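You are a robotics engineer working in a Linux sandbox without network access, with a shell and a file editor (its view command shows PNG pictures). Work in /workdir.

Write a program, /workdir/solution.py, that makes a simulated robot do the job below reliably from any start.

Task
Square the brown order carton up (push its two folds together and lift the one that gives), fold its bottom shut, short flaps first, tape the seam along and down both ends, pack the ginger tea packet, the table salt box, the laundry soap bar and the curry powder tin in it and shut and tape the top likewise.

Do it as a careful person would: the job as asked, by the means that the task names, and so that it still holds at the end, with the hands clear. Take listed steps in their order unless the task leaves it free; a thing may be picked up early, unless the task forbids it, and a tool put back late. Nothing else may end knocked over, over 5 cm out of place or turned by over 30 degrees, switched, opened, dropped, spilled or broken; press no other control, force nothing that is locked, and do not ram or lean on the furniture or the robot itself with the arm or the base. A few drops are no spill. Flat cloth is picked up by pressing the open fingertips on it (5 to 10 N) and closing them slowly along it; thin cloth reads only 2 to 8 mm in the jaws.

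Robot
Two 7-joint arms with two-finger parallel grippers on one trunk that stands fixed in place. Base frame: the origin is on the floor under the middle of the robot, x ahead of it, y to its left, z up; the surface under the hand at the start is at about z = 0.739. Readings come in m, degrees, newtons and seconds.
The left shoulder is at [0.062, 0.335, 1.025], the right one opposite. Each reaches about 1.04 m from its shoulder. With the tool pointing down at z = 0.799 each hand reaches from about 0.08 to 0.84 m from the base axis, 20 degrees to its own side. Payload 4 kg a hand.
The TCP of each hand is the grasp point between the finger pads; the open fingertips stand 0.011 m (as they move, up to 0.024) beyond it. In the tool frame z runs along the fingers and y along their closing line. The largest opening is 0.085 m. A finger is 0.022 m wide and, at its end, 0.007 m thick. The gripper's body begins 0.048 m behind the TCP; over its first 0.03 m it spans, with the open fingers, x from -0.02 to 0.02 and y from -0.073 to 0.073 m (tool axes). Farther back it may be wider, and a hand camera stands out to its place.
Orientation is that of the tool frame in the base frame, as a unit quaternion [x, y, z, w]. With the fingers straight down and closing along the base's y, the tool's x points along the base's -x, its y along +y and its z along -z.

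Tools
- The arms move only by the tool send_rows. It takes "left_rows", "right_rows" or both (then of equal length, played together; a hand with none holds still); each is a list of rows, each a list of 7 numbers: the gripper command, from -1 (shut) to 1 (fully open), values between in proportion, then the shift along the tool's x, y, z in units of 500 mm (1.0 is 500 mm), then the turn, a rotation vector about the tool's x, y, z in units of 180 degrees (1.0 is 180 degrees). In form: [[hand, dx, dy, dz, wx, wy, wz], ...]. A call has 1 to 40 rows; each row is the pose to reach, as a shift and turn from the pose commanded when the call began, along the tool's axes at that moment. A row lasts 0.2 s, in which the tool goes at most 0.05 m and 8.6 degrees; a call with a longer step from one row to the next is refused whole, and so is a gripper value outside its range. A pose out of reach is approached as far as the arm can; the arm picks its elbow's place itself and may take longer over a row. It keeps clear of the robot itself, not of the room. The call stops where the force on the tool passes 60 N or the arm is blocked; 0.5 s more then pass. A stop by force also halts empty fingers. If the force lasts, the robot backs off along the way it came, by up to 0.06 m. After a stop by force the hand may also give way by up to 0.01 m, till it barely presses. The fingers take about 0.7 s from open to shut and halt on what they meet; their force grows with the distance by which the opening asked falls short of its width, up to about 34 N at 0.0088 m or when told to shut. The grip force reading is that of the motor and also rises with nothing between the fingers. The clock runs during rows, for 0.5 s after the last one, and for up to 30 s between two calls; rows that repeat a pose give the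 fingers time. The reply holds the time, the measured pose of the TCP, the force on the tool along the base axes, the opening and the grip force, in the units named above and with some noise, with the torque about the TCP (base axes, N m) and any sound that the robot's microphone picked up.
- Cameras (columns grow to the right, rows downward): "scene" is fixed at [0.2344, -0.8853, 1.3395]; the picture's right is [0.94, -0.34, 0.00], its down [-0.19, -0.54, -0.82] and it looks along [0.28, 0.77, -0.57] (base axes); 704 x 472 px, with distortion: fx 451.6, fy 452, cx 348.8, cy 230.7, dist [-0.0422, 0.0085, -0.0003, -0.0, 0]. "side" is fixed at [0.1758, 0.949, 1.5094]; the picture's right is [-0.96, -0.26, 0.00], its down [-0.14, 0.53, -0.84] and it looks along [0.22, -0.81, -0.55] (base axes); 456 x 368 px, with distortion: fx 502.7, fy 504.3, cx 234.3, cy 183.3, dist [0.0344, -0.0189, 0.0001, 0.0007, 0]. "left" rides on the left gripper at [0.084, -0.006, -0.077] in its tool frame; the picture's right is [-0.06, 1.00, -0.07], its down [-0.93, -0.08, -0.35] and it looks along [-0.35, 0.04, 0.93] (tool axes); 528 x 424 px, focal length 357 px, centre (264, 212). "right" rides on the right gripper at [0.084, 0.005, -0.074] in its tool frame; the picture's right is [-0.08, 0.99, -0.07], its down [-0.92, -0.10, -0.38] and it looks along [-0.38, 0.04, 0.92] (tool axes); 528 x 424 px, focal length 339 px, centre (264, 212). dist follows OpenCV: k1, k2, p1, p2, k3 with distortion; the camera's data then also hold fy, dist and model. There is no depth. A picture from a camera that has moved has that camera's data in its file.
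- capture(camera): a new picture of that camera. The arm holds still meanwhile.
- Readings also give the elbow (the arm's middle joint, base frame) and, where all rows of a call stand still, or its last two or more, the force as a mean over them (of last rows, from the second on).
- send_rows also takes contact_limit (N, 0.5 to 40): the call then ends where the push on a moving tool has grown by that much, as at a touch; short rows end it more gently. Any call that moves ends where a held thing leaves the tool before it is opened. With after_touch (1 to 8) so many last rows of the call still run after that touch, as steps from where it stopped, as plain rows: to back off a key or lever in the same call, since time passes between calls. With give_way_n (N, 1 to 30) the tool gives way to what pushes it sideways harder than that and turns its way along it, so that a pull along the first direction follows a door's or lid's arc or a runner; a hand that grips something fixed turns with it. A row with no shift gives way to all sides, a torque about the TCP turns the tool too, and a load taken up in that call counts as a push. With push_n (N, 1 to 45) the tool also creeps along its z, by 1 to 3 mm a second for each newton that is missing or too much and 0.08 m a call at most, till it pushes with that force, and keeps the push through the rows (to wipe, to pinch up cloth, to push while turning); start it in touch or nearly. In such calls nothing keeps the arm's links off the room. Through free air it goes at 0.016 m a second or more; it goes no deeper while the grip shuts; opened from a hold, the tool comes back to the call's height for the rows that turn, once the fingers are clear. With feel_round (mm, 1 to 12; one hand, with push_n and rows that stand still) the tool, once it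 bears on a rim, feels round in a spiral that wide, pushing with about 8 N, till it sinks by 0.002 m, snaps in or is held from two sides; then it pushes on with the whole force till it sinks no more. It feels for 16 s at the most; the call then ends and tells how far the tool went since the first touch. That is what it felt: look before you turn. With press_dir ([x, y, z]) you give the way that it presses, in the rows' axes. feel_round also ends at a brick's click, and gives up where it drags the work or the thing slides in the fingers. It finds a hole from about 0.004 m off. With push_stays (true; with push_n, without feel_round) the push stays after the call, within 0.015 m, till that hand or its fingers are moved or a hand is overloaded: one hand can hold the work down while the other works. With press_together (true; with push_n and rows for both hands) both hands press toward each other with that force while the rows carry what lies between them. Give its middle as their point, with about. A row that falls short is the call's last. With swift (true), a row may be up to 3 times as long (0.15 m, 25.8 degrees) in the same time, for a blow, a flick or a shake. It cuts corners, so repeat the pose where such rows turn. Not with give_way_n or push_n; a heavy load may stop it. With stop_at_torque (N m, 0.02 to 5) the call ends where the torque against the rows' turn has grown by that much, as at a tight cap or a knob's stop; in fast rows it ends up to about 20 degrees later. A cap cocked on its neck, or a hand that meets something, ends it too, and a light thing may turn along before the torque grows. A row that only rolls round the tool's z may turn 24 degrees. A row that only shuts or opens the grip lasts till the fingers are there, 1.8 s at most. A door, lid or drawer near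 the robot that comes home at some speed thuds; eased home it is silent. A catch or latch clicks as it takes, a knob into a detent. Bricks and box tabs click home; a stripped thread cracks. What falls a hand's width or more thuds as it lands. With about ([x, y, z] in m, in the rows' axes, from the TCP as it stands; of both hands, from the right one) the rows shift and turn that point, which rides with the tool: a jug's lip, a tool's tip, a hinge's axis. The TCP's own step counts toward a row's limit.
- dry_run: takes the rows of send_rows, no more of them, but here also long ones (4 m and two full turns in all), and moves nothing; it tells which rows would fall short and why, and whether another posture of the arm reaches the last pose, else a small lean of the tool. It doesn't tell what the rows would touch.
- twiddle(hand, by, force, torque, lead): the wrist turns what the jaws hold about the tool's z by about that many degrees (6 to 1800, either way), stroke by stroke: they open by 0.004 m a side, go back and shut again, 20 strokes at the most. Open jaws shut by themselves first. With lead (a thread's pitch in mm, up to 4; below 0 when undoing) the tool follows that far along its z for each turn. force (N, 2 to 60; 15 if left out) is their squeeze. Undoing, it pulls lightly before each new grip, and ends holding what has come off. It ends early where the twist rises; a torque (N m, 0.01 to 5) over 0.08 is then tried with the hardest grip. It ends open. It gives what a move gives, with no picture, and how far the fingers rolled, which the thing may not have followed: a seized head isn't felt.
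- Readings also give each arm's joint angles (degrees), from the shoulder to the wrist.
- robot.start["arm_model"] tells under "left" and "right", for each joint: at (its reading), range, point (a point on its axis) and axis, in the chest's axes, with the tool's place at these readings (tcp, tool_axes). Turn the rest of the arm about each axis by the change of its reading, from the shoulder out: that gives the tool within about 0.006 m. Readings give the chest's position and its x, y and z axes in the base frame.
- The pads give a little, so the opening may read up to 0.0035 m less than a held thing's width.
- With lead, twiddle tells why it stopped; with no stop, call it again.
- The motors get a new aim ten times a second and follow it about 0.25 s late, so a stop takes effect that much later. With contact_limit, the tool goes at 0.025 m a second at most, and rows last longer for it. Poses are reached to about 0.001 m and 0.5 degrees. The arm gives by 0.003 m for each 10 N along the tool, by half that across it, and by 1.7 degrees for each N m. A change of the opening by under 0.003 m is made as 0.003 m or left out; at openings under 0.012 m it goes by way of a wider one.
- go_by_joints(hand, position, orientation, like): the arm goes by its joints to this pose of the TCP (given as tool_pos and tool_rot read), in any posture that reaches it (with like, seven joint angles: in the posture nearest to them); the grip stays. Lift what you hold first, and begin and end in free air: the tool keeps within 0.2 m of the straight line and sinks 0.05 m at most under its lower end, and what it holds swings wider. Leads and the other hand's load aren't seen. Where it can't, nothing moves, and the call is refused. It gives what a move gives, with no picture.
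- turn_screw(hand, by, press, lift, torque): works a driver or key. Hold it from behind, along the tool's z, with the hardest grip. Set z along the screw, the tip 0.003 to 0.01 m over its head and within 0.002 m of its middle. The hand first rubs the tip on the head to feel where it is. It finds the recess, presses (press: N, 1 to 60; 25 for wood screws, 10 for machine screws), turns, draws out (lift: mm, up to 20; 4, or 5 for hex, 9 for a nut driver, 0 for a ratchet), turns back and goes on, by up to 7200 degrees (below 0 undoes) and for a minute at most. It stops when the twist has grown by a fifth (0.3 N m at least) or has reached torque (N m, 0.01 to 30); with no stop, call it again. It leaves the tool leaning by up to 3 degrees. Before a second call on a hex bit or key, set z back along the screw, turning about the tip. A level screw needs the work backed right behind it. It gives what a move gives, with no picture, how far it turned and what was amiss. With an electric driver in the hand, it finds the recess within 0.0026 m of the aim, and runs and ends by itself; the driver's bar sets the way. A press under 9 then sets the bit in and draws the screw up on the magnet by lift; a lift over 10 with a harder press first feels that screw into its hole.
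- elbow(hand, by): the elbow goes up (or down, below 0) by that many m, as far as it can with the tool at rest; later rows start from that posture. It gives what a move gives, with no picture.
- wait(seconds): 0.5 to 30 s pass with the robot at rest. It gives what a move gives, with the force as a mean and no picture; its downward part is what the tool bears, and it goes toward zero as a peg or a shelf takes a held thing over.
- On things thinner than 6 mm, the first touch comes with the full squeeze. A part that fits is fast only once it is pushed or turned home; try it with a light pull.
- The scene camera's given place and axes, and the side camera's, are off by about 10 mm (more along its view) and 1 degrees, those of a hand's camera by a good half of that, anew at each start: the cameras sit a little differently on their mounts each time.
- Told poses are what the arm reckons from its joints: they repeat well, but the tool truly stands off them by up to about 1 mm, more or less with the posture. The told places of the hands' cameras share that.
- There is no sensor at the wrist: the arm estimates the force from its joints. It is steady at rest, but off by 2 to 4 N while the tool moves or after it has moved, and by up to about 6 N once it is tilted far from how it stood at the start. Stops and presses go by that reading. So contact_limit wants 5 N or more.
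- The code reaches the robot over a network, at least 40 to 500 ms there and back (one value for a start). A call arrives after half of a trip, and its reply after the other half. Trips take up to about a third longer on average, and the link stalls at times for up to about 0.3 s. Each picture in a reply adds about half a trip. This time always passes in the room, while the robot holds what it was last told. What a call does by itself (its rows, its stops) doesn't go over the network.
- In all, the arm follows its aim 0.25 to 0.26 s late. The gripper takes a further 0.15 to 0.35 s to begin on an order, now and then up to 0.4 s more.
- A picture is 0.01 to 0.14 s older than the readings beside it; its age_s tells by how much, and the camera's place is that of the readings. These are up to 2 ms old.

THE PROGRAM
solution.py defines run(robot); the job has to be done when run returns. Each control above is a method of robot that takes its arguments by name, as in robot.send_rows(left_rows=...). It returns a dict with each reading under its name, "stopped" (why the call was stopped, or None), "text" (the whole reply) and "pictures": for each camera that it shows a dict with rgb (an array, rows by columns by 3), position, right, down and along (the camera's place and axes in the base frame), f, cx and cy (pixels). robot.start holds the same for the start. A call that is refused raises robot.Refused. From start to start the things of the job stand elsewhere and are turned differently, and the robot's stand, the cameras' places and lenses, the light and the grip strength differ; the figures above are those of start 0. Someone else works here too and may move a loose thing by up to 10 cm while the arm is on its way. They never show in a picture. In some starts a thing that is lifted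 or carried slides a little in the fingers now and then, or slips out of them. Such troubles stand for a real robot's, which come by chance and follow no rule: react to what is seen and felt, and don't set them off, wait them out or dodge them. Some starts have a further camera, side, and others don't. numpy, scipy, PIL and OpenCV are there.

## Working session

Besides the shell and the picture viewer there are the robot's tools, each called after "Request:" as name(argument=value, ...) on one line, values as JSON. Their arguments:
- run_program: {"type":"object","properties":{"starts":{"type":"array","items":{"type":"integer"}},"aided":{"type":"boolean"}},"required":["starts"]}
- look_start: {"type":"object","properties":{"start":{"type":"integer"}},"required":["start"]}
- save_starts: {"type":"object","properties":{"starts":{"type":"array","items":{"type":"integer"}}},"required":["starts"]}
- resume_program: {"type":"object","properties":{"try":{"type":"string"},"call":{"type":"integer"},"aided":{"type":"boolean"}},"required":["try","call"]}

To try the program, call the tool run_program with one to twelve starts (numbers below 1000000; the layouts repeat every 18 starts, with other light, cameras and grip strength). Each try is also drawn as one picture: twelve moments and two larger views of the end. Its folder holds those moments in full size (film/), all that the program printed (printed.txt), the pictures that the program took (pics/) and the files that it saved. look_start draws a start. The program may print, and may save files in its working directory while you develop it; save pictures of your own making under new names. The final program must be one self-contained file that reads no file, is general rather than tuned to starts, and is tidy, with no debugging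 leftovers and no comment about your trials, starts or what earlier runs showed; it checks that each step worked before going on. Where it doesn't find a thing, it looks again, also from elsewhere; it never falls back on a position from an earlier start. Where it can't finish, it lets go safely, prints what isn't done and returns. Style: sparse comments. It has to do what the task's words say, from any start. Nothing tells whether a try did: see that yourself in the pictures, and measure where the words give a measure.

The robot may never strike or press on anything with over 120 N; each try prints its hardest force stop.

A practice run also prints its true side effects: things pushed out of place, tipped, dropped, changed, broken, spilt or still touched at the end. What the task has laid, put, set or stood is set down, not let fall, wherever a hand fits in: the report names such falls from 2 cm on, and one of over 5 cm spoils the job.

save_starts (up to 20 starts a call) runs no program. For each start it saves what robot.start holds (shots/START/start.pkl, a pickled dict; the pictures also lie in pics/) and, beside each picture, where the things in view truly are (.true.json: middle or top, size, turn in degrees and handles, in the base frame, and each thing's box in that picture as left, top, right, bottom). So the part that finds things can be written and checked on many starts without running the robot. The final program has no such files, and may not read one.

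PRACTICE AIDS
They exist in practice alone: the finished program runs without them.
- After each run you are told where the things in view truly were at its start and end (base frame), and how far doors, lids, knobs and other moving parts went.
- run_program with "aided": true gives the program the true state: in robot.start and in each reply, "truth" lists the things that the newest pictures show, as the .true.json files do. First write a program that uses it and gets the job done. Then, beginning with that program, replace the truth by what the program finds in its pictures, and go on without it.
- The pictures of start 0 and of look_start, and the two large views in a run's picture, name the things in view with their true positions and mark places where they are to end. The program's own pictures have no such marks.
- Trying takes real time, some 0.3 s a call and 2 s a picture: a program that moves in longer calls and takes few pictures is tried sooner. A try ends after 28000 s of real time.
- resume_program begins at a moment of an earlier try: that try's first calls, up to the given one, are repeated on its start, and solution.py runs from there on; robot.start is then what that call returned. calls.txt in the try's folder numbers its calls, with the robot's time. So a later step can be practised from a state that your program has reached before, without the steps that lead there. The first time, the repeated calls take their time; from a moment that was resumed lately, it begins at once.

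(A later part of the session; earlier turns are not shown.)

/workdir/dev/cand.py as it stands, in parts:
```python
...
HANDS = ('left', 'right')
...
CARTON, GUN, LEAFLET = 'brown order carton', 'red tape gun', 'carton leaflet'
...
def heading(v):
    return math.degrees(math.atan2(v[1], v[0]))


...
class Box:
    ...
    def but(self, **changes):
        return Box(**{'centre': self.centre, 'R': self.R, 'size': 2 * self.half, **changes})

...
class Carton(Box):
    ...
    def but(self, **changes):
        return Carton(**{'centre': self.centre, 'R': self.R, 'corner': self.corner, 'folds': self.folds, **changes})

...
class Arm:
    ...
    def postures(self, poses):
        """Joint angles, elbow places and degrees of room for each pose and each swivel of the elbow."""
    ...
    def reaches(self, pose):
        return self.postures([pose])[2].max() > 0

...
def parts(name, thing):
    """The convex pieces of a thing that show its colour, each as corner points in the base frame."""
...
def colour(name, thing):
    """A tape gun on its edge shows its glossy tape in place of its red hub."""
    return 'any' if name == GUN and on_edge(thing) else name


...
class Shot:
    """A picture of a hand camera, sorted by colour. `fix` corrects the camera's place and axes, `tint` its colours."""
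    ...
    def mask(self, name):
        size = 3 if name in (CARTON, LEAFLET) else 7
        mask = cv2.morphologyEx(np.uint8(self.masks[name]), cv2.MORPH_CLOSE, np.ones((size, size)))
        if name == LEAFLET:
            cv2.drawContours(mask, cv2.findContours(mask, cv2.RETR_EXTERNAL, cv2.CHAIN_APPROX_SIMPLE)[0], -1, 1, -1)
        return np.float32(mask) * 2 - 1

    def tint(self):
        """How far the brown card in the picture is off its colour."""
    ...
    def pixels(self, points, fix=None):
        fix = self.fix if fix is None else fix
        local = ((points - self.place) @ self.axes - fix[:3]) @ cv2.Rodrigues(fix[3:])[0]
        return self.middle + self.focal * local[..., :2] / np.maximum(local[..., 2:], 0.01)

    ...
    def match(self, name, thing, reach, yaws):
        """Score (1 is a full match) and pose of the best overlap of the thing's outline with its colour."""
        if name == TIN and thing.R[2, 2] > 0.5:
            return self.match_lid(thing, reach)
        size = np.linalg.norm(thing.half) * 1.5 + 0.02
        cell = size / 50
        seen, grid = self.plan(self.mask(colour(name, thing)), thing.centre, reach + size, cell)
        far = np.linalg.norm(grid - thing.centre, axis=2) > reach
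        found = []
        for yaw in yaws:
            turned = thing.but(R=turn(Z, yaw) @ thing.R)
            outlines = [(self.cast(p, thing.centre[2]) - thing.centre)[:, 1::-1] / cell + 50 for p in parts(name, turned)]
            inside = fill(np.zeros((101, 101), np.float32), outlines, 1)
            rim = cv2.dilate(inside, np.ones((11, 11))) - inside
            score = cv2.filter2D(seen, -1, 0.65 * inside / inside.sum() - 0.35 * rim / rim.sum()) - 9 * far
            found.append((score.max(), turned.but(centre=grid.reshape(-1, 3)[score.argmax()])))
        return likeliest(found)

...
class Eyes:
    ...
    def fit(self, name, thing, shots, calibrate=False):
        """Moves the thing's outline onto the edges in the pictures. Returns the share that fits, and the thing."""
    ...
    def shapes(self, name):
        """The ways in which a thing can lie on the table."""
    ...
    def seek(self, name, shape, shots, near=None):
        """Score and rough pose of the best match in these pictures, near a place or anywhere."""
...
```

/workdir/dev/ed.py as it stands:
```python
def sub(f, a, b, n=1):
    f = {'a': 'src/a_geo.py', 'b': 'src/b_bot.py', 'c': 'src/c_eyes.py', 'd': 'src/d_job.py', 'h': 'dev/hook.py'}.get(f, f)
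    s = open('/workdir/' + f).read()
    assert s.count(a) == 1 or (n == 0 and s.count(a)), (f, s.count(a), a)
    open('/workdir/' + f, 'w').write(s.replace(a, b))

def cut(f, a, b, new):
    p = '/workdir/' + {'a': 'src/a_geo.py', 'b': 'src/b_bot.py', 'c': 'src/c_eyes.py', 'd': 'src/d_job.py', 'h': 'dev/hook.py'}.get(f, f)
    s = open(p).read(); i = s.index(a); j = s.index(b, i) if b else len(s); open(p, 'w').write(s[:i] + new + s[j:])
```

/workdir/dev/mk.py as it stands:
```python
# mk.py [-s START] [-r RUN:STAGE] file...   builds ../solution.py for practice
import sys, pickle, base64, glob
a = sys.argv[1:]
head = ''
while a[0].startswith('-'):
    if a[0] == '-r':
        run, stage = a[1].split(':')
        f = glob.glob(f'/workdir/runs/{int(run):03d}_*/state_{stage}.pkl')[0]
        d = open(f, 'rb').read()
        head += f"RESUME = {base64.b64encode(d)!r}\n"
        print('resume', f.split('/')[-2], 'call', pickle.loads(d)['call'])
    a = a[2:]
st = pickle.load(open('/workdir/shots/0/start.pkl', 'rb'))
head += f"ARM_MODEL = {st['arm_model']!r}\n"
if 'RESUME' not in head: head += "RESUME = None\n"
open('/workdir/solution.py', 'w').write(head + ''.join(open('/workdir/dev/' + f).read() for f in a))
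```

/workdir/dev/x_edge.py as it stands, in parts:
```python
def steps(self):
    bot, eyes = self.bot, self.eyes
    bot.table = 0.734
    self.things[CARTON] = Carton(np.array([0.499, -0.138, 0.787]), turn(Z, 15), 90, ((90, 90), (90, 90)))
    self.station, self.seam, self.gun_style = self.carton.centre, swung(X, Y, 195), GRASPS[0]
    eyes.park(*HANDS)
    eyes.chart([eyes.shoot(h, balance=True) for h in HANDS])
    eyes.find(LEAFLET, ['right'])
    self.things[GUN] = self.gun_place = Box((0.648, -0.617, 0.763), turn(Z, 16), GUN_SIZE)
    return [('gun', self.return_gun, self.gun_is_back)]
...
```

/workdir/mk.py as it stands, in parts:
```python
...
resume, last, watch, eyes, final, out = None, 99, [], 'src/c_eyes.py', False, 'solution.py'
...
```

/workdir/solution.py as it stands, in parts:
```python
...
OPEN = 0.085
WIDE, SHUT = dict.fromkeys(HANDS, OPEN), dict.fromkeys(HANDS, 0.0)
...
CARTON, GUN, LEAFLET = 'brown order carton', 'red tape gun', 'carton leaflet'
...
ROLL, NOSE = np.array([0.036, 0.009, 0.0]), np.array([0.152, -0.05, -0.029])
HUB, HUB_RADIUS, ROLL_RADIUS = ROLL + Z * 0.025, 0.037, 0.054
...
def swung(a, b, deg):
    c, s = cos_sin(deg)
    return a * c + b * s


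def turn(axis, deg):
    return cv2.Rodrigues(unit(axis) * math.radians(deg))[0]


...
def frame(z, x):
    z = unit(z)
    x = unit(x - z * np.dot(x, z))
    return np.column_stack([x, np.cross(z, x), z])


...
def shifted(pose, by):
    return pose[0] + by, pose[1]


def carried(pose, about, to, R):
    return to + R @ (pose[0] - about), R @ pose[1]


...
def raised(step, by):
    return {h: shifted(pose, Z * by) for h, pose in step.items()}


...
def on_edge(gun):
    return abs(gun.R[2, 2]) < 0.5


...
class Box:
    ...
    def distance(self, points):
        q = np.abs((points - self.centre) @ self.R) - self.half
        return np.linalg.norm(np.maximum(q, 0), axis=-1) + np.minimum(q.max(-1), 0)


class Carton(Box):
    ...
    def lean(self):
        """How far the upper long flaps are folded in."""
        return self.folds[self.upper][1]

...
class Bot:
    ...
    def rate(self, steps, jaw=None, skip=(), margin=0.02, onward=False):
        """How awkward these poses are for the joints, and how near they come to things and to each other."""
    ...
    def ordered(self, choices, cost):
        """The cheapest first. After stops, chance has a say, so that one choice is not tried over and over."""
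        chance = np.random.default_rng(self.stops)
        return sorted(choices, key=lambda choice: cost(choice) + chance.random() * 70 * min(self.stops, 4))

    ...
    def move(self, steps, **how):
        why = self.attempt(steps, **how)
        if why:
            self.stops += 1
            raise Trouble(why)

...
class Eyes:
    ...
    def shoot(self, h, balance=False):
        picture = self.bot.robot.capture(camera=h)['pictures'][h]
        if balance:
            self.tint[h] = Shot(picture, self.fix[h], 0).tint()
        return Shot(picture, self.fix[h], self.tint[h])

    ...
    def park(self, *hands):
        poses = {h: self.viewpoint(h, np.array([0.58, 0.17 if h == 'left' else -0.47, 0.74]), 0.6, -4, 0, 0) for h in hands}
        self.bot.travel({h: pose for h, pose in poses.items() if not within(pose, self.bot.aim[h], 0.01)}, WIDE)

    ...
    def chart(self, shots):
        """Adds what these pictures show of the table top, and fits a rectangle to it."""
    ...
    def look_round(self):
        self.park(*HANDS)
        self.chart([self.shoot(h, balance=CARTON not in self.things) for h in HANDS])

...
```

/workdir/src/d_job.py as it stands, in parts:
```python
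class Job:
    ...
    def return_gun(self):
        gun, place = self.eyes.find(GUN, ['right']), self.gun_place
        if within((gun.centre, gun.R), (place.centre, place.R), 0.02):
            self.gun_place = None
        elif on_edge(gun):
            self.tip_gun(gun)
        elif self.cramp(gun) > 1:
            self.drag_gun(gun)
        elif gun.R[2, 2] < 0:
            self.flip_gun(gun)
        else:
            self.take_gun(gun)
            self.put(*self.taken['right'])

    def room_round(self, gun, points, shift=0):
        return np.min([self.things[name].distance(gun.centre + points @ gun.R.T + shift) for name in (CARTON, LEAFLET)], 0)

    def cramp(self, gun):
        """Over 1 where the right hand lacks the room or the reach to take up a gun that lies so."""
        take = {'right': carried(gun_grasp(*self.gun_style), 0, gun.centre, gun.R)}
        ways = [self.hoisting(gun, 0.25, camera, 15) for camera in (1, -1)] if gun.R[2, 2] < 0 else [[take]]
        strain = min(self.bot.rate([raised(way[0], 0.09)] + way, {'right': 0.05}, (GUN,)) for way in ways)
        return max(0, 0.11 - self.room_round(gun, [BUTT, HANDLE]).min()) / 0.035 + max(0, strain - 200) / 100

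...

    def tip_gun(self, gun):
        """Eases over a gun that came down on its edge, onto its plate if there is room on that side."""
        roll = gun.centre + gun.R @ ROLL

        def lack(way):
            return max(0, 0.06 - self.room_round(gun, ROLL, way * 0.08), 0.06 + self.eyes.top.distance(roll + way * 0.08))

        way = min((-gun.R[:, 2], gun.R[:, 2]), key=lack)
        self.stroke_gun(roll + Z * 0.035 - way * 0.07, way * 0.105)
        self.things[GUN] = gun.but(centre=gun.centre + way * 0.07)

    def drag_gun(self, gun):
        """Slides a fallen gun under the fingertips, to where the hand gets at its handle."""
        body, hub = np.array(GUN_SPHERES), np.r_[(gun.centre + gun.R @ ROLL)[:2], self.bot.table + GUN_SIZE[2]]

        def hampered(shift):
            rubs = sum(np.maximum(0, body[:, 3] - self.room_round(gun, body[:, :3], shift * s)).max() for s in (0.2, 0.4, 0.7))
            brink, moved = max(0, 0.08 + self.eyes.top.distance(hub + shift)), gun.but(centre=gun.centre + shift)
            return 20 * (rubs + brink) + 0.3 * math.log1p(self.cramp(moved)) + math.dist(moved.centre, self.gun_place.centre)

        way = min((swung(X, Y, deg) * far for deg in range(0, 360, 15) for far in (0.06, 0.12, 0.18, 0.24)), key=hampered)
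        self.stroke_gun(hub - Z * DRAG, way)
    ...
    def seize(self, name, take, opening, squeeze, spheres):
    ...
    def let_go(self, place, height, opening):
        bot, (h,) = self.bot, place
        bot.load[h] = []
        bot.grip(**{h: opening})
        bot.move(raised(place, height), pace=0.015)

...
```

```bash
cd /workdir && f=$(find runs/092_start3063 -name log.txt); grep -v ":travel" $f | head -24 | cut -c1-260; grep Setback $f | sort | uniq -c
```

```text
   find 35 s87 f63 s26 s24 s21 s73 s88 f61 s26 s70 s28 s21 s31 s10 s13 carton lea at [ 0.83  -0.14   0.866] y5 None
===== 0 gun call 35 cpu 5
   find 41 s-14 s-11 s83 f72 s-13 s-9 s86 f85 red tape g err [-14.7  -6.   -1. ] dy-0.0 moved [ -9. -56.] 91
   best stroke_gun motion [(15, (25, 0))] 
43 1228s stroke_gun:bot.move(near, pace=0.015, contact   |r F[0 4 0] gap0 g26  
44 shot [0.48, -0.063, 0.787] y15.0 t90
45 1235s stroke_gun:bot.move(slide, pace=0.008)   |r F[ 0  3 -2] gap0 g26  
46 shot [0.48, -0.063, 0.787] y15.0 t90
   find 90 s83 f41 s44 s44 s35 s47 f15 s83 s83 f26 s54 s31 s54 s60 s42 s84 f24 s82 s83 f27 s43 s27 s53 s47 s50 s53 s57 s51 brown orde err [  38.9 -149.4    0. ] dy0.0 corner 90.0 folds [90 90 90 90] | [0.48, -0.063, 0.787] y15.0 t90 moved [0. 0.] 0
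Setback: the brown order carton is not to be seen
   find 137 s83 f24 s43 s43 s36 s49 f19 s83 s84 f31 s54 s30 s54 s59 s42 s84 f28 s80 s84 f30 s43 s25 s55 s47 s51 s52 s55 s53 brown orde err [  38.9 -149.4    0. ] dy0.0 corner 90.0 folds [90 90 90 90] | [0.48, -0.063, 0.787] y15.0 t90 moved [0. 0.] 0
Setback: the brown order carton is not to be seen
   find 182 s83 f39 s43 s47 s36 s47 f13 s82 s83 f25 s54 s29 s54 s63 s41 s84 f23 s81 s84 f27 s44 s30 s53 s47 s48 s53 s55 s53 brown orde err [  38.9 -149.4    0. ] dy0.0 corner 90.0 folds [90 90 90 90] | [0.48, -0.063, 0.787] y15.0 t90 moved [0. 0.] 0
Setback: the brown order carton is not to be seen
   find 226 s83 f41 s44 s45 s35 s50 f10 s83 s84 f28 s54 s30 s54 s61 s41 s84 f26 s81 s84 f26 s43 s29 s53 s46 s47 s53 s55 s53 brown orde err [  38.9 -149.4    0. ] dy0.0 corner 90.0 folds [90 90 90 90] | [0.48, -0.063, 0.787] y15.0 t90 moved [0. 0.] 0
Setback: the brown order carton is not to be seen
   find 271 s83 f41 s44 s44 s34 s49 f16 s82 s83 f26 s54 s30 s55 s60 s40 s84 f26 s81 s84 f28 s44 s27 s55 s47 s51 s53 s55 s54 brown orde err [  38.9 -149.4    0. ] dy0.0 corner 90.0 folds [90 90 90 90] | [0.48, -0.063, 0.787] y15.0 t90 moved [0. 0.] 0
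Setback: the brown order carton is not to be seen
   find 315 s83 f36 s44 s44 s34 s49 f20 s83 s85 f28 s54 s30 s54 s61 s42 s84 f26 s81 s84 f30 s49 s26 s52 s47 s48 s52 s55 s55 brown orde err [  38.9 -149.4    0. ] dy0.0 corner 90.0 folds [90 90 90 90] | [0.48, -0.063, 0.787] y15.0 t90 moved [0. 0.] 0
Setback: the brown order carton is not to be seen
   find 362 s83 f40 s44 s44 s37 s49 f14 s83 s84 f27 s54 s29 s54 s61 s40 s84 f26 s81 s83 f28 s48 s28 s53 s47 s51 s52 s55 s54 brown orde err [  38.9 -149.4    0. ] dy0.0 corner 90.0 folds [90 90 90 90] | [0.48, -0.063, 0.787] y15.0 t90 moved [0. 0.] 0
Setback: the brown order carton is not to be seen
   find 409 s83 f38 s45 s46 s35 s47 f17 s84 s85 f26 s54 s30 s54 s62 s42 s84 f25 s82 s84 f29 s49 s27 s53 s47 s49 s53 s56 s51 brown orde err [  38.9 -149.4    0. ] dy0.0 corner 90.0 folds [90 90 90 90] | [0.48, -0.063, 0.787] y15.0 t90 moved [0. 0.] 0
Setback: the brown order carton is not to be seen
     10 Setback: the brown order carton is not to be seen
```

View /workdir/runs/092_start3063/film.png

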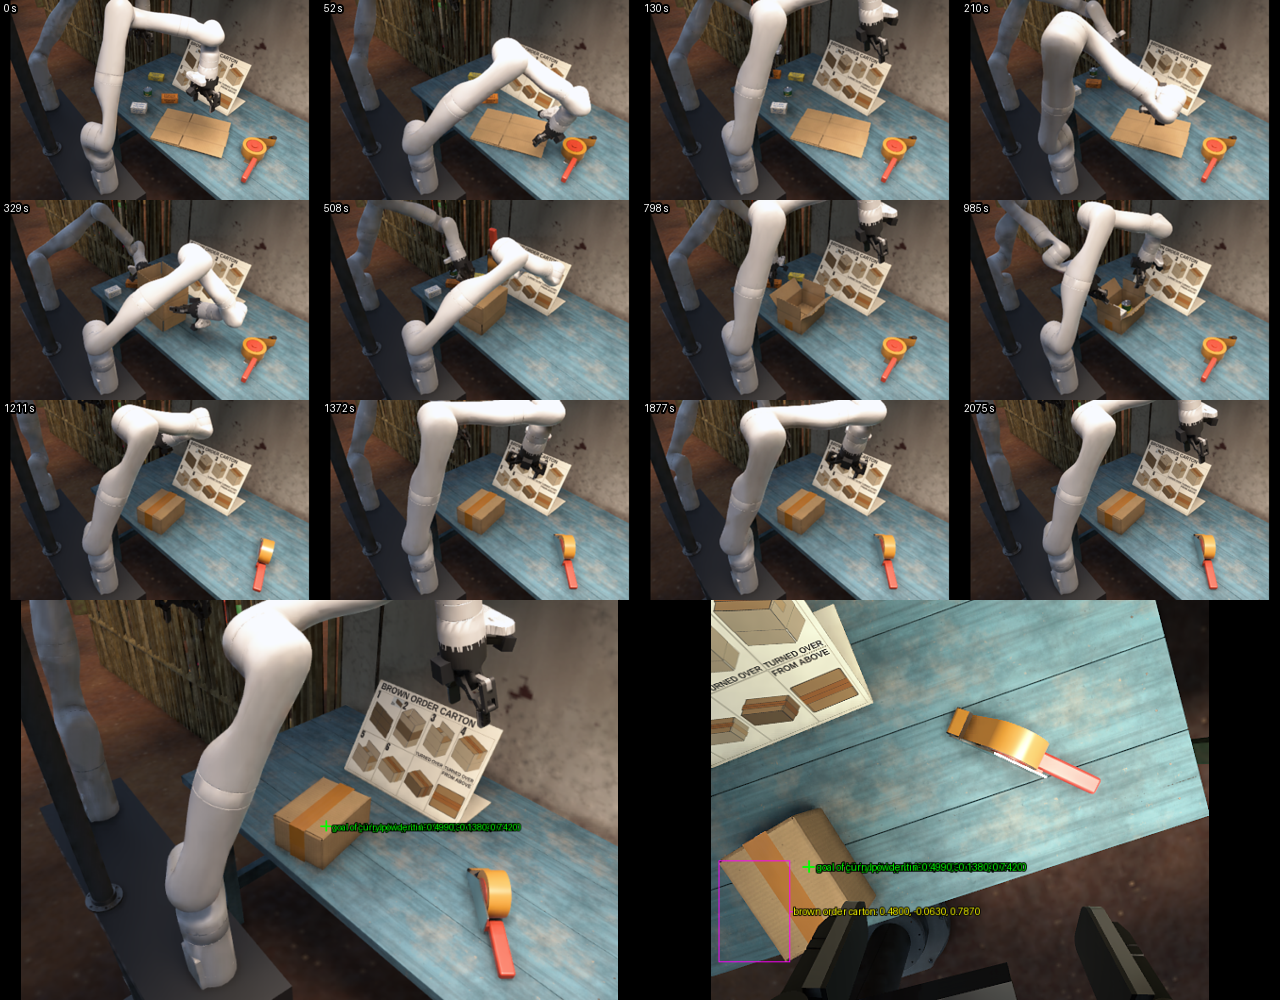

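```bash
cd /workdir && cp keep/src_v4/d_job.py src/d_job.py && python3 - <<'E'
exec(open('dev/ed.py').read())
sub('d', """        elif self.cramp(gun) > 1:
""", """        elif on_edge(gun):
            self.tip_gun(gun)
        elif self.cramp(gun) > 1:
""")
sub('d', "    def room_round(self", '''    def tip_gun(self, gun):
        """Takes a gun that came down on its edge by the top of its roll and leans it over, at best onto its plate."""
        bot, top = self.bot, gun.centre + gun.R @ ROLL + Z * ROLL_RADIUS

        def motion(side, camera, slant, tilt):
            way, nose = gun.R[:, 2] * side, np.cross(Z, gun.R[:, 2])
            pivot = np.r_[(top + way * gun.half[2])[:2], bot.table]
            take = top, frame(swung(-Z, nose, slant), nose * camera)
            poses = [carried(take, pivot, pivot, turn(nose, deg * side)) for deg in range(0, tilt + 1, 10)]
            steps = [{'right': pose} for pose in poses + [shifted(poses[-1], way * 0.06)]]
            brink = max(0, 0.04 + self.eyes.top.distance(top + way * 0.08))
            return bot.rate(steps, WIDE, (GUN,)) + 150 * side - 5 * tilt + 2e4 * brink, steps

        motions = itertools.starmap(motion, itertools.product((-1, 1), (1, -1), (-30, 0, 30), (40, 50, 60)))
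        _, (*lean, leave) = bot.ordered(motions, lambda rated: rated[0])[0]
        self.seize(GUN, lean[0], OPEN, 0, [(0, 0, ROLL_RADIUS, ROLL_RADIUS)])
        bot.move(lean, pace=0.01, deg=4)
        self.let_go(leave, 0.005, OPEN)
        bot.move(raised(leave, 0.1))

    def room_round(self''')
E
sed -i 's/self.station, self.seam, self.gun_style = self.carton.centre, swung(X, Y, 195), GRASPS\[0\]/self.station, self.gun_style = self.carton.centre, GRASPS[0]/' dev/x_edge.py; echo "TRIES = 3" >> dev/x_edge.py
./mk.py -l 0 -w scene,tip_gun,let_go,seize dev/x_edge.py && python3 -c "import ast;ast.parse(open('/workdir/solution.py').read())"
```

```text
(no output)
```

Request:
resume_program(try="090_start3063", call=511, aided=true)

```text
start 3063: the program ran to its end; ended at 1310 s after 89 calls; force stops 0; side effects: none; picture: runs/093_start3063/film.png
truly, at the start (base frame, m): brown order carton middle [0.518, -0.25, 0.736], turned -60.0 degrees; ginger tea packet middle [0.63, -0.049, 0.752], turned -38.0 degrees; brown order carton inside top [0.48, -0.272, 0.813], turned -60.0 degrees; table salt box middle [0.438, -0.014, 0.754], turned 134.0 degrees; laundry soap bar middle [0.71, 0.183, 0.751], turned -52.0 degrees; curry powder tin middle [0.564, 0.078, 0.755], turned -47.0 degrees; brown order carton back bottom flap middle [0.517, -0.424, 0.745], turned to 0.0 degrees (shut 90.0, open 0.0); brown order carton right bottom flap middle [0.536, -0.448, 0.739], turned to -0.0 degrees (shut 90.0, open 0.0); brown order carton back wall middle [0.594, -0.379, 0.745], turned to 178.0 degrees (shut 90.0, open 0.0); brown order carton front bottom flap middle [0.442, -0.295, 0.736], turned to 0.0 degrees (shut 90.0, open 0.0);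 brown order carton left bottom flap middle [0.43, -0.267, 0.742], turned to 0.0 degrees (shut 90.0, open 0.0); brown order carton back top flap middle [0.671, -0.335, 0.745], turned to 0.0 degrees (shut 90.0, open 0.0); brown order carton left wall middle [0.503, -0.224, 0.742], turned to 2.0 degrees (shut 90.0, open 0.0); red tape gun middle [0.648, -0.617, 0.763], turned 16.0 degrees; brown order carton front top flap middle [0.595, -0.205, 0.736], turned to 0.0 degrees (shut 90.0, open 0.0); brown order carton left top flap middle [0.577, -0.181, 0.742], turned to 0.0 degrees (shut 90.0, open 0.0)
truly, at the end (base frame, m): brown order carton middle [0.48, -0.063, 0.787], turned 15.0 degrees
truly, parts that move: brown order carton back bottom flap turns from 90 (shut) to 0 (open) degrees: 0 at the start, 0 to 0 on the way, 0 at the end; brown order carton right bottom flap turns from 90 (shut) to 0 (open) degrees: -0 at the start, -0 to -0 on the way, -0 at the end; brown order carton back wall turns from 90 (shut) to 0 (open) degrees: 178 at the start, 90.4 to 178 on the way, 90.4 at the end; brown order carton front bottom flap turns from 90 (shut) to 0 (open) degrees: 0 at the start, 0 to 0 on the way, 0 at the end; brown order carton left bottom flap turns from 90 (shut) to 0 (open) degrees: 0 at the start, 0 to 0 on the way, 0 at the end; brown order carton back top flap turns from 90 (shut) to 0 (open) degrees: 0 at the start, 0 to 90.3 on the way, 90.3 at the end; brown order carton left wall turns from 90 (shut) to 0 (open) degrees: 2 at the start, 2 to 89.6 on the way, 89.6 at the end; brown order carton front top flap turns from 90 (shut) to 0 (open) degrees: 0 at the start, 0 to 90.3 on the way, 90.3 at the end
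reached 0 gun setbacks 3
```

```bash
cd /workdir && f=$(find runs/093_start3063 -name log.txt); grep -v ":travel\| shot " $f | head -40 | cut -c1-200; ls runs/093_start3063/pics/*_scene.png | xargs -n1 basename | tr '\n' ' '
```

```text
   find 38 s87 f64 s9 s24 s22 s73 s87 f59 s26 s71 s38 f19 s22 s34 s7 s12 carton lea at [ 0.83  -0.14   0.866] y5 None
===== 0 gun call 38 cpu 4
   find 44 s-13 s-11 s84 f73 s-13 s-9 s85 f80 red tape g err [-14.7  -6.2  -1. ] dy-0.1 moved [ -9. -56.] 91
   !! way seize 632 rS568q6=97@6/8
   confirm 46 red tape g f72/9
Setback: the red tape gun has moved
47 1231s withdraw:bot.attempt({h: (p + (Z - R[:, 2])   |r F[ 1  2 -2] gap85 g0 d[ -1   0 -57]  
   !! way view 3236 rS2741q4=135@16/42
   find 69 s-13 s-10 s86 f69 s9 s11 s54 s9 s11 s63 s-18 s-1 s57 f35 s-21 s-3 s54 f44 red tape g at [ 0.639 -0.673  0.779] y28 moved [0. 0.] 0
Setback: the right hand cannot get there: it found no way there; nothing moved
   find 79 s-13 s-11 s84 f80 red tape g err [-15.9  -0.2  -1. ] dy0.2 moved [-1.  6.] 0
   !! way seize 381 rS245q6=95@16/17
   confirm 82 red tape g f82/12
Setback: the red tape gun has moved
83 1305s withdraw:bot.attempt({h: (p + (Z - R[:, 2])   |r F[ 1  3 -2] gap85 g0 d[ -1   1 -38]  
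   !! way park 100245 rS100101q6=95@0/18
FAILED Traceback (most recent call last):
  File "solution.py", line 1818, in run
    job.achieve(action, done)
    ~~~~~~~~~~~^^^^^^^^^^^^^^
  File "solution.py", line 990, in achieve
    require(not upset and done(), 'trying again did not help')
    ~~~~~~~^^^^^^^^^^^^^^^^^^^^^^^^^^^^^^^^^^^^^^^^^^^^^^^^^^^
  File "solution.py", line 63, in require
    raise Trouble(problem)
<run_path>.Trouble: trying again did not help

663_scene.png 
```

```bash
cd /workdir && f=$(find runs/093_start3063 -name log.txt); awk '/^4[3-7] |^6[3-9] |^7[0-2] |^8[0-9] |!!|Setback/' $f | cut -c1-230 | head -40
```

```text
43 1226s return_gun:travel   |r F[ 1  2 -2] gap85 g0 q[-38  34   2  60 -16  70  40]  
   !! way seize 632 rS568q6=97@6/8
45 1229s seize:travel   |r F[0 2 0] gap85 g0 q[-28  64   3  18  -3  97  57]  
Setback: the red tape gun has moved
47 1231s withdraw:bot.attempt({h: (p + (Z - R[:, 2])   |r F[ 1  2 -2] gap85 g0 d[ -1   0 -57]  
   !! way view 3236 rS2741q4=135@16/42
63 1270s return_gun:travel elbow  |r F[0 2 1] gap85 g0 q[173 -36 161 112 -74  51 137]  
64 1272s return_gun:travel   |r F[2 2 0] gap85 g0 q[175 -54 127  95 -43  18 102]  
65 1273s return_gun:travel elbow  |r F[ 2  2 -1] gap85 g0 q[175 -54 127  95 -43  18 102]  
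67 1275s return_gun:travel elbow  |r F[2 2 0] gap85 g0 q[175 -54 127  95 -43  18 102]  
68 1278s return_gun:travel   |r F[0 2 1] gap85 g0 q[175 -69  94  73  42  43  29]  
69 1279s return_gun:travel   |r F[0 3 1] gap85 g0 q[175 -68  95  72  40  44  30]  
Setback: the right hand cannot get there: it found no way there; nothing moved
70 1282s withdraw:travel   |l F[-1  1  1] gap85 g0 q[ 24  23  18  43 -11 100   9]  
71 1283s withdraw:travel elbow  |r F[1 3 0] gap85 g0 q[175 -68  95  72  40  44  30]  
72 1285s withdraw:travel   |r F[ 2  4 -1] gap85 g0 q[142 -46  90  80  26  65   9]  
   !! way seize 381 rS245q6=95@16/17
80 1302s seize:travel   |r F[0 3 0] gap85 g0 q[144 -66 140  22  36  97  50]  
81 1303s seize:travel   |r F[ 0  3 -1] gap85 g0 q[144 -65 140  22  36  97  50]  
Setback: the red tape gun has moved
83 1305s withdraw:bot.attempt({h: (p + (Z - R[:, 2])   |r F[ 1  3 -2] gap85 g0 d[ -1   1 -38]  
   !! way park 100245 rS100101q6=95@0/18
84 1309s withdraw:travel   |r F[1 2 0] gap85 g0 q[137 -23 132  50  22  96 -12]  
85 1310s withdraw:travel   |r F[ 1  4 -2] gap85 g0 q[137 -24 132  49  22  97 -12]  
86 shot [0.48, -0.063, 0.787] y15.0 t90
```

```bash
cd /workdir && python3 - <<'E'
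exec(open('dev/ed.py').read())
sub('c', """        found = []
        for yaw in yaws:
""", """        found, strictness = [], 1 if colour(name, thing) == name else 2.5
        for yaw in yaws:
""")
sub('c', "found.append((score.max(), turned.but(", "found.append((1 - strictness * (1 - score.max()), turned.but(")
sub('a', "self.postures([pose])[2].max() > 0", "self.postures([pose])[2].max() > 5")
E
./mk.py -f -o dev/cand.py; cat > /tmp/cal.py <<'E'
import sys, glob, json, os, types, pickle
exec(open('/workdir/dev/cand.py').read())
def load(p):
    d = json.load(open(p[:-4] + '.json')); d['rgb'] = cv2.imread(p)[..., ::-1]; return d
d = 'runs/090_start3063'; shots = []
e = Eyes.__new__(Eyes); e.bot = types.SimpleNamespace(table=.734); e.things = {}; e.fix = {h: np.zeros(6) for h in HANDS}; e.otherwise = []; tint = {}
for h in HANDS:
    ps = sorted(glob.glob(d + f'/pics/*_{h}.png')); tint[h] = Shot(load(ps[4]), np.zeros(6), 0).tint()
    shots += [Shot(load(p), e.fix[h], tint[h]) for p in ps[2:6]]
flat = e.seek(CARTON, e.shapes(CARTON)[0], shots[::2])[1]
print(e.fit(CARTON, flat, shots, calibrate=True)[0])
open('dev/x_edge.py', 'a').write(f"FIX = { {h: e.fix[h].tolist() for h in HANDS} }\nTINT = { {h: tint[h].tolist() for h in HANDS} }\n")
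ims = []
for n in (44, 46, 79, 82):
    cam, T, pic = pickle.load(open(glob.glob(f'runs/093_start3063/**/shot_{n:03d}.pkl', recursive=True)[0], 'rb'))
    shot = Shot(pic, e.fix['right'], tint['right'])
    sc, t = e.seek(GUN, e.shapes(GUN)[2], [shot], np.array([.64, -.66, .76])); f, t = e.fit(GUN, t, [shot])
    print(n, round(sc, 2), round(f, 2), t.centre.round(3), round(heading(t.R[:, 0]), 1), {k: T[GUN][k] for k in ('centre', 'yaw', 'tilt', 'handles')} if GUN in T else '')
    im = np.ascontiguousarray(pic['rgb'][..., ::-1]); im[shot.mask('any') > 0] //= 2
    for q in parts(GUN, t): cv2.polylines(im, [cv2.convexHull(shot.pixels(q).round().astype(np.int32))], True, (0, 255, 0), 1)
    ims.append(cv2.getRectSubPix(im, (260, 424), (int(shot.pixels(t.centre)[0]), 212)))
cv2.imwrite('dev/edge_fit.png', np.hstack(ims))
E
python3 /tmp/cal.py
```

```text
0.9881512557401213
44 0.73 0.94 [ 0.654 -0.666  0.779] 27.5 {'centre': [0.654, -0.667, 0.78], 'yaw': 28.0, 'tilt': 90, 'handles': [[0.574, -0.709, 0.752]]}
46 0.54 0.71 [ 0.655 -0.667  0.779] 28.6 {'centre': [0.654, -0.667, 0.78], 'yaw': 28.0, 'tilt': 90, 'handles': [[0.574, -0.709, 0.752]]}
79 0.68 0.9 [ 0.655 -0.666  0.779] 27.6 {'centre': [0.654, -0.667, 0.78], 'yaw': 28.0, 'tilt': 90, 'handles': [[0.574, -0.709, 0.752]]}
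82 0.55 0.6 [ 0.655 -0.665  0.779] 28.5 {'centre': [0.654, -0.667, 0.78], 'yaw': 28.0, 'tilt': 90, 'handles': [[0.574, -0.709, 0.752]]}
```

View /workdir/dev/edge_fit.png

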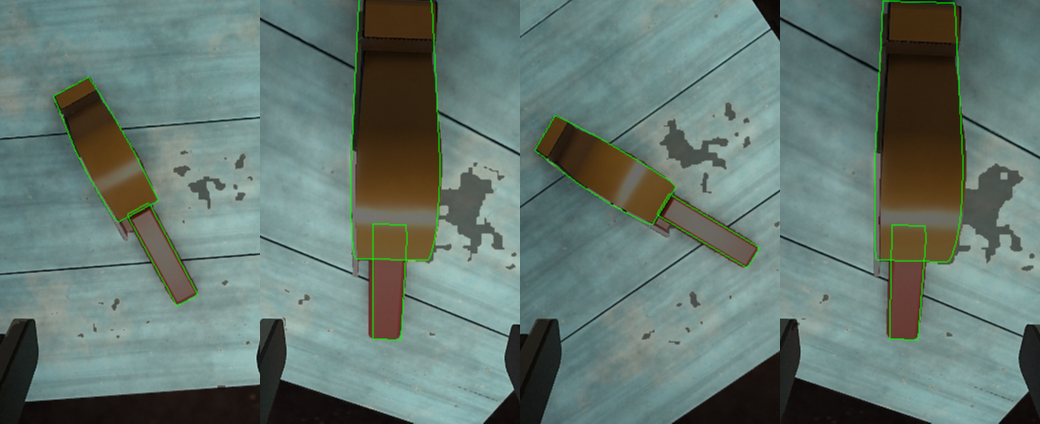

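```bash
cd /workdir && python3 - <<'E'
exec(open('dev/ed.py').read())
cut('d', "    def tip_gun(self", "    def room_round(self", '''    def tip_gun(self, gun):
        """Takes a gun that came down on its edge by the rim of its roll and leans it over, at best onto its plate."""
        bot, roll, nose = self.bot, gun.centre + gun.R @ ROLL, np.cross(Z, gun.R[:, 2])

        def leaning(side, camera, slant, tilt):
            way, R = gun.R[:, 2] * side, frame(swung(-Z, nose, slant), nose * camera)
            take, pivot = (roll - R[:, 2] * ROLL_RADIUS, R), np.r_[(roll + way * gun.half[2])[:2], bot.table]
            poses = [carried(take, pivot, pivot, turn(nose, deg * side)) for deg in range(0, tilt + 1, 10)]
            leave = [shifted(poses[-1], way * 0.06 + Z * z) for z in (0, 0.1)]
            return [{'right': pose} for pose in [shifted(take, Z * 0.09)] + poses + leave]

        def cost(style):
            side, *_, tilt = style
            brink = max(0, 0.04 + self.eyes.top.distance(roll + gun.R[:, 2] * side * 0.08))
            return bot.rate(leaning(*style), WIDE, (GUN,)) + 150 * side - 5 * tilt + 2e4 * brink

        styles = itertools.product((-1, 1), (1, -1), range(-40, 41, 20), (40, 50, 60))
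        _, *lean, out, up = leaning(*bot.ordered(styles, cost)[0])
        self.seize(GUN, lean[0], OPEN, 0, [(0, 0, ROLL_RADIUS, ROLL_RADIUS)])
        bot.move(lean, pace=0.01, deg=4)
        self.let_go(out, 0.005, OPEN)
        bot.move(up)

''')
s=open('dev/x_edge.py').read()
s=s.replace("    eyes.park(*HANDS)\n    eyes.chart([eyes.shoot(h, balance=True) for h in HANDS])","    for h in HANDS: eyes.fix[h] += FIX[h]; eyes.tint[h] += TINT[h]\n    eyes.look_round()")
open('dev/x_edge.py','w').write(s)
E
./mk.py -l 0 -w scene,tip_gun,let_go,seize dev/x_edge.py && python3 -c "import ast;ast.parse(open('/workdir/solution.py').read())"
```

```text
(no output)
```

Request:
resume_program(try="090_start3063", call=511, aided=true)

```text
start 3063: the program ran to its end; ended at 1249 s after 57 calls; force stops 0; side effects: none; picture: runs/094_start3063/film.png
truly, at the start (base frame, m): brown order carton middle [0.518, -0.25, 0.736], turned -60.0 degrees; ginger tea packet middle [0.63, -0.049, 0.752], turned -38.0 degrees; brown order carton inside top [0.48, -0.272, 0.813], turned -60.0 degrees; table salt box middle [0.438, -0.014, 0.754], turned 134.0 degrees; laundry soap bar middle [0.71, 0.183, 0.751], turned -52.0 degrees; curry powder tin middle [0.564, 0.078, 0.755], turned -47.0 degrees; brown order carton back bottom flap middle [0.517, -0.424, 0.745], turned to 0.0 degrees (shut 90.0, open 0.0); brown order carton right bottom flap middle [0.536, -0.448, 0.739], turned to -0.0 degrees (shut 90.0, open 0.0); brown order carton back wall middle [0.594, -0.379, 0.745], turned to 178.0 degrees (shut 90.0, open 0.0); brown order carton front bottom flap middle [0.442, -0.295, 0.736], turned to 0.0 degrees (shut 90.0, open 0.0); brown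 order carton left bottom flap middle [0.43, -0.267, 0.742], turned to 0.0 degrees (shut 90.0, open 0.0); brown order carton back top flap middle [0.671, -0.335, 0.745], turned to 0.0 degrees (shut 90.0, open 0.0); brown order carton left wall middle [0.503, -0.224, 0.742], turned to 2.0 degrees (shut 90.0, open 0.0); red tape gun middle [0.648, -0.617, 0.763], turned 16.0 degrees; brown order carton front top flap middle [0.595, -0.205, 0.736], turned to 0.0 degrees (shut 90.0, open 0.0); brown order carton left top flap middle [0.577, -0.181, 0.742], turned to 0.0 degrees (shut 90.0, open 0.0)
truly, at the end (base frame, m): brown order carton middle [0.48, -0.063, 0.787], turned 15.0 degrees; red tape gun middle [0.648, -0.618, 0.763], turned 16.0 degrees
truly, parts that move: brown order carton back bottom flap turns from 90 (shut) to 0 (open) degrees: 0 at the start, 0 to 0 on the way, 0 at the end; brown order carton right bottom flap turns from 90 (shut) to 0 (open) degrees: -0 at the start, -0 to -0 on the way, -0 at the end; brown order carton back wall turns from 90 (shut) to 0 (open) degrees: 178 at the start, 90.4 to 178 on the way, 90.4 at the end; brown order carton front bottom flap turns from 90 (shut) to 0 (open) degrees: 0 at the start, 0 to 0 on the way, 0 at the end; brown order carton left bottom flap turns from 90 (shut) to 0 (open) degrees: 0 at the start, 0 to 0 on the way, 0 at the end; brown order carton back top flap turns from 90 (shut) to 0 (open) degrees: 0 at the start, 0 to 90.3 on the way, 90.3 at the end; brown order carton left wall turns from 90 (shut) to 0 (open) degrees: 2 at the start, 2 to 89.6 on the way, 89.6 at the end; brown order carton front top flap turns from 90 (shut) to 0 (open) degrees: 0 at the start, 0 to 90.3 on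 the way, 90.3 at the end
reached 1 end setbacks 0
```

```bash
cd /workdir && f=$(find runs/094_start3063 -name log.txt); grep -v ":travel\| shot " $f | sed -n 2,16p | cut -c1-150; ./mk.py -l 0
```

```text
===== 0 gun call 6 cpu 1
   find 11 s-15 s-12 s62 f83 s-13 s-11 s75 f93 red tape g err [ 0.2  0.5 -1. ] dy-0.5 moved [  6. -49.] 91
   confirm 13 red tape g f77/1
14 1180s seize:bot.move(take, pace=0.015, contact   |r F[1 2 0] gap85 g0  
16 1182s seize:bot.grip(**{h: squeeze})   |r F[1 2 1] gap50 g33  
18 1187s tip_gun:bot.move(lean, pace=0.01, deg=4)   |r F[0 2 0] gap50 g33 d[0 1 0]  
20 1190s let_go:bot.grip(**{h: opening})   |r F[ 1  3 -3] gap85 g0  
22 1192s let_go:bot.move(raised(place, height), pa   |r F[1 2 0] gap85 g0 d[1 1 1]  
24 1194s tip_gun:bot.move(up)   |r F[1 3 0] gap85 g0  
   !! way view 100150 rS100046q4=130@0/13
   find 37 s61 s32 s17 f94 f22 s61 s33 s-2 f98 f25 red tape g err [0.4 0.9 0. ] dy-0.0 moved [-33.  66.] 90
   confirm 39 red tape g f79/2
40 1230s seize:bot.move(take, pace=0.015, contact   |r F[2 2 1] gap50 g0  
42 1231s seize:bot.grip(**{h: squeeze})   |r F[1 3 1] gap22 g33  
45 1235s lift:self.bot.move([raised(take, z) for   |r F[ 0  2 -6] gap22 g33  
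```

Request:
run_program(starts=[3059,3054], aided=true)

```text
start 3059: the program ran to its end; ended at 132 s after 62 calls; force stops 0; side effects: none; picture: runs/095_start3059/film.png
truly, at the start (base frame, m): brown order carton middle [0.515, 0.007, 0.746], turned -71.0 degrees; ginger tea packet middle [0.343, 0.229, 0.762], turned 49.0 degrees; brown order carton inside top [0.473, -0.008, 0.822], turned -71.0 degrees; table salt box middle [0.285, 0.405, 0.764], turned -116.0 degrees; laundry soap bar middle [0.591, 0.37, 0.761], turned 117.0 degrees; curry powder tin middle [0.476, 0.312, 0.765], turned -131.0 degrees; brown order carton back bottom flap middle [0.48, -0.164, 0.755], turned to 0.0 degrees (shut 90.0, open 0.0); brown order carton front bottom flap middle [0.431, -0.023, 0.746], turned to 0.0 degrees (shut 90.0, open 0.0); brown order carton left bottom flap middle [0.425, 0.007, 0.752], turned to 0.0 degrees (shut 90.0, open 0.0); brown order carton back wall middle [0.564, -0.135, 0.755], turned to 178.0 degrees (shut 90.0, open 0.0); brown order carton left wall middle [0.505, 0.035, 0.752], turned to 2.0 degrees (shut 90.0, open 0.0); brown order carton back top flap middle [0.648, -0.106, 0.755], turned to 0.0 degrees (shut 90.0, open 0.0); brown order carton left top flap middle [0.585, 0.063, 0.752], turned to 0.0 degrees (shut 90.0, open 0.0); brown order carton front top flap middle [0.599, 0.036, 0.746], turned to 0.0 degrees (shut 90.0, open 0.0)
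truly, at the end (base frame, m): brown order carton middle [0.515, 0.007, 0.746], turned -71.0 degrees; ginger tea packet middle [0.343, 0.229, 0.762], turned 49.0 degrees; brown order carton inside top [0.473, -0.008, 0.822], turned -71.0 degrees; table salt box middle [0.285, 0.405, 0.764], turned -116.0 degrees; laundry soap bar middle [0.591, 0.37, 0.761], turned 117.0 degrees; curry powder tin middle [0.476, 0.312, 0.765], turned -131.0 degrees; brown order carton left top flap middle [0.585, 0.063, 0.752], turned to 0.0 degrees (shut 90.0, open 0.0); brown order carton back bottom flap middle [0.48, -0.164, 0.755], turned to 0.0 degrees (shut 90.0, open 0.0); brown order carton left wall middle [0.505, 0.035, 0.752], turned to 2.0 degrees (shut 90.0, open 0.0); brown order carton front top flap middle [0.599, 0.036, 0.746], turned to 0.0 degrees (shut 90.0, open 0.0); brown order carton back wall middle [0.564, -0.135, 0.755], turned to 178.0 degrees (shut 90.0, open 0.0); brown order carton left bottom flap middle [0.425, 0.007, 0.752], turned to 0.0 degrees (shut 90.0, open 0.0); brown order carton front bottom flap middle [0.431, -0.023, 0.746], turned to 0.0 degrees (shut 90.0, open 0.0); red tape gun middle [0.643, -0.382, 0.773], turned -13.0 degrees; brown order carton back top flap middle [0.648, -0.106, 0.755], turned to 0.0 degrees (shut 90.0, open 0.0); carton leaflet middle [0.862, 0.078, 0.877], turned -76.0 degrees
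truly, parts that move: brown order carton back bottom flap turns from 90 (shut) to 0 (open) degrees: 0 at the start, 0 to 0 on the way, 0 at the end; brown order carton front bottom flap turns from 90 (shut) to 0 (open) degrees: 0 at the start, 0 to 0 on the way, 0 at the end; brown order carton left bottom flap turns from 90 (shut) to 0 (open) degrees: 0 at the start, 0 to 0 on the way, 0 at the end; brown order carton back wall turns from 90 (shut) to 0 (open) degrees: 178 at the start, 178 to 178 on the way, 178 at the end; brown order carton left wall turns from 90 (shut) to 0 (open) degrees: 2 at the start, 2 to 2 on the way, 2 at the end; brown order carton back top flap turns from 90 (shut) to 0 (open) degrees: 0 at the start, 0 to 0 on the way, 0 at the end; brown order carton left top flap turns from 90 (shut) to 0 (open) degrees: 0 at the start, 0 to 0 on the way, 0 at the end; brown order carton front top flap turns from 90 (shut) to 0 (open) degrees: 0 at the start, 0 to 0 on the way, 0 at the end
reached 1 end setbacks 0

start 3054: the program ran to its end; ended at 135 s after 65 calls; force stops 0; side effects: none; picture: runs/095_start3054/film.png
truly, at the start (base frame, m): brown order carton middle [0.43, -0.141, 0.733], turned -69.0 degrees; ginger tea packet middle [0.566, 0.252, 0.749], turned -18.0 degrees; brown order carton inside top [0.389, -0.157, 0.81], turned -69.0 degrees; table salt box middle [0.403, 0.092, 0.751], turned 91.0 degrees; laundry soap bar middle [0.556, 0.138, 0.748], turned -176.0 degrees; curry powder tin middle [0.45, 0.231, 0.752], turned -64.0 degrees; brown order carton back top flap middle [0.567, -0.249, 0.742], turned to 0.0 degrees (shut 90.0, open 0.0); brown order carton back wall middle [0.484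, -0.281, 0.742], turned to 178.0 degrees (shut 90.0, open 0.0); brown order carton back bottom flap middle [0.402, -0.313, 0.742], turned to 0.0 degrees (shut 90.0, open 0.0); brown order carton front top flap middle [0.513, -0.109, 0.733], turned to 0.0 degrees (shut 90.0, open 0.0); red tape gun middle [0.622, -0.465, 0.76], turned -26.0 degrees; brown order carton left top flap middle [0.498, -0.082, 0.74], turned to 0.0 degrees (shut 90.0, open 0.0); brown order carton left wall middle [0.419, -0.113, 0.74], turned to 2.0 degrees (shut 90.0, open 0.0); brown order carton front bottom flap middle [0.347, -0.173, 0.733], turned to 0.0 degrees (shut 90.0, open 0.0); brown order carton left bottom flap middle [0.34, -0.144, 0.74], turned to 0.0 degrees (shut 90.0, open 0.0); carton leaflet middle [0.826, -0.07, 0.864], turned -95.0 degrees
truly, at the end (base frame, m): brown order carton middle [0.43, -0.141, 0.733], turned -69.0 degrees; ginger tea packet middle [0.566, 0.252, 0.749], turned -18.0 degrees; brown order carton inside top [0.389, -0.157, 0.81], turned -69.0 degrees; table salt box middle [0.403, 0.092, 0.751], turned 91.0 degrees; laundry soap bar middle [0.556, 0.138, 0.748], turned -176.0 degrees; curry powder tin middle [0.45, 0.231, 0.752], turned -64.0 degrees; brown order carton back bottom flap middle [0.402, -0.313, 0.742], turned to 0.0 degrees (shut 90.0, open 0.0); brown order carton left wall middle [0.419, -0.113, 0.74], turned to 2.0 degrees (shut 90.0, open 0.0); brown order carton left top flap middle [0.498, -0.082, 0.74], turned to 0.0 degrees (shut 90.0, open 0.0); brown order carton left bottom flap middle [0.34, -0.144, 0.74], turned to 0.0 degrees (shut 90.0, open 0.0); brown order carton front top flap middle [0.513, -0.109, 0.733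], turned to 0.0 degrees (shut 90.0, open 0.0); brown order carton back wall middle [0.484, -0.281, 0.742], turned to 178.0 degrees (shut 90.0, open 0.0); brown order carton front bottom flap middle [0.347, -0.173, 0.733], turned to 0.0 degrees (shut 90.0, open 0.0); brown order carton back top flap middle [0.567, -0.249, 0.742], turned to 0.0 degrees (shut 90.0, open 0.0); red tape gun middle [0.622, -0.465, 0.76], turned -26.0 degrees
truly, parts that move: brown order carton back top flap turns from 90 (shut) to 0 (open) degrees: 0 at the start, 0 to 0 on the way, 0 at the end; brown order carton back wall turns from 90 (shut) to 0 (open) degrees: 178 at the start, 178 to 178 on the way, 178 at the end; brown order carton back bottom flap turns from 90 (shut) to 0 (open) degrees: 0 at the start, 0 to 0 on the way, 0 at the end; brown order carton front top flap turns from 90 (shut) to 0 (open) degrees: 0 at the start, 0 to 0 on the way, 0 at the end; brown order carton left top flap turns from 90 (shut) to 0 (open) degrees: 0 at the start, 0 to 0 on the way, 0 at the end; brown order carton left wall turns from 90 (shut) to 0 (open) degrees: 2 at the start, 2 to 2 on the way, 2 at the end; brown order carton front bottom flap turns from 90 (shut) to 0 (open) degrees: 0 at the start, 0 to 0 on the way, 0 at the end; brown order carton left bottom flap turns from 90 (shut) to 0 (open) degrees: 0 at the start, 0 to 0 on the way, 0 at the end
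reached 1 end setbacks 0
```

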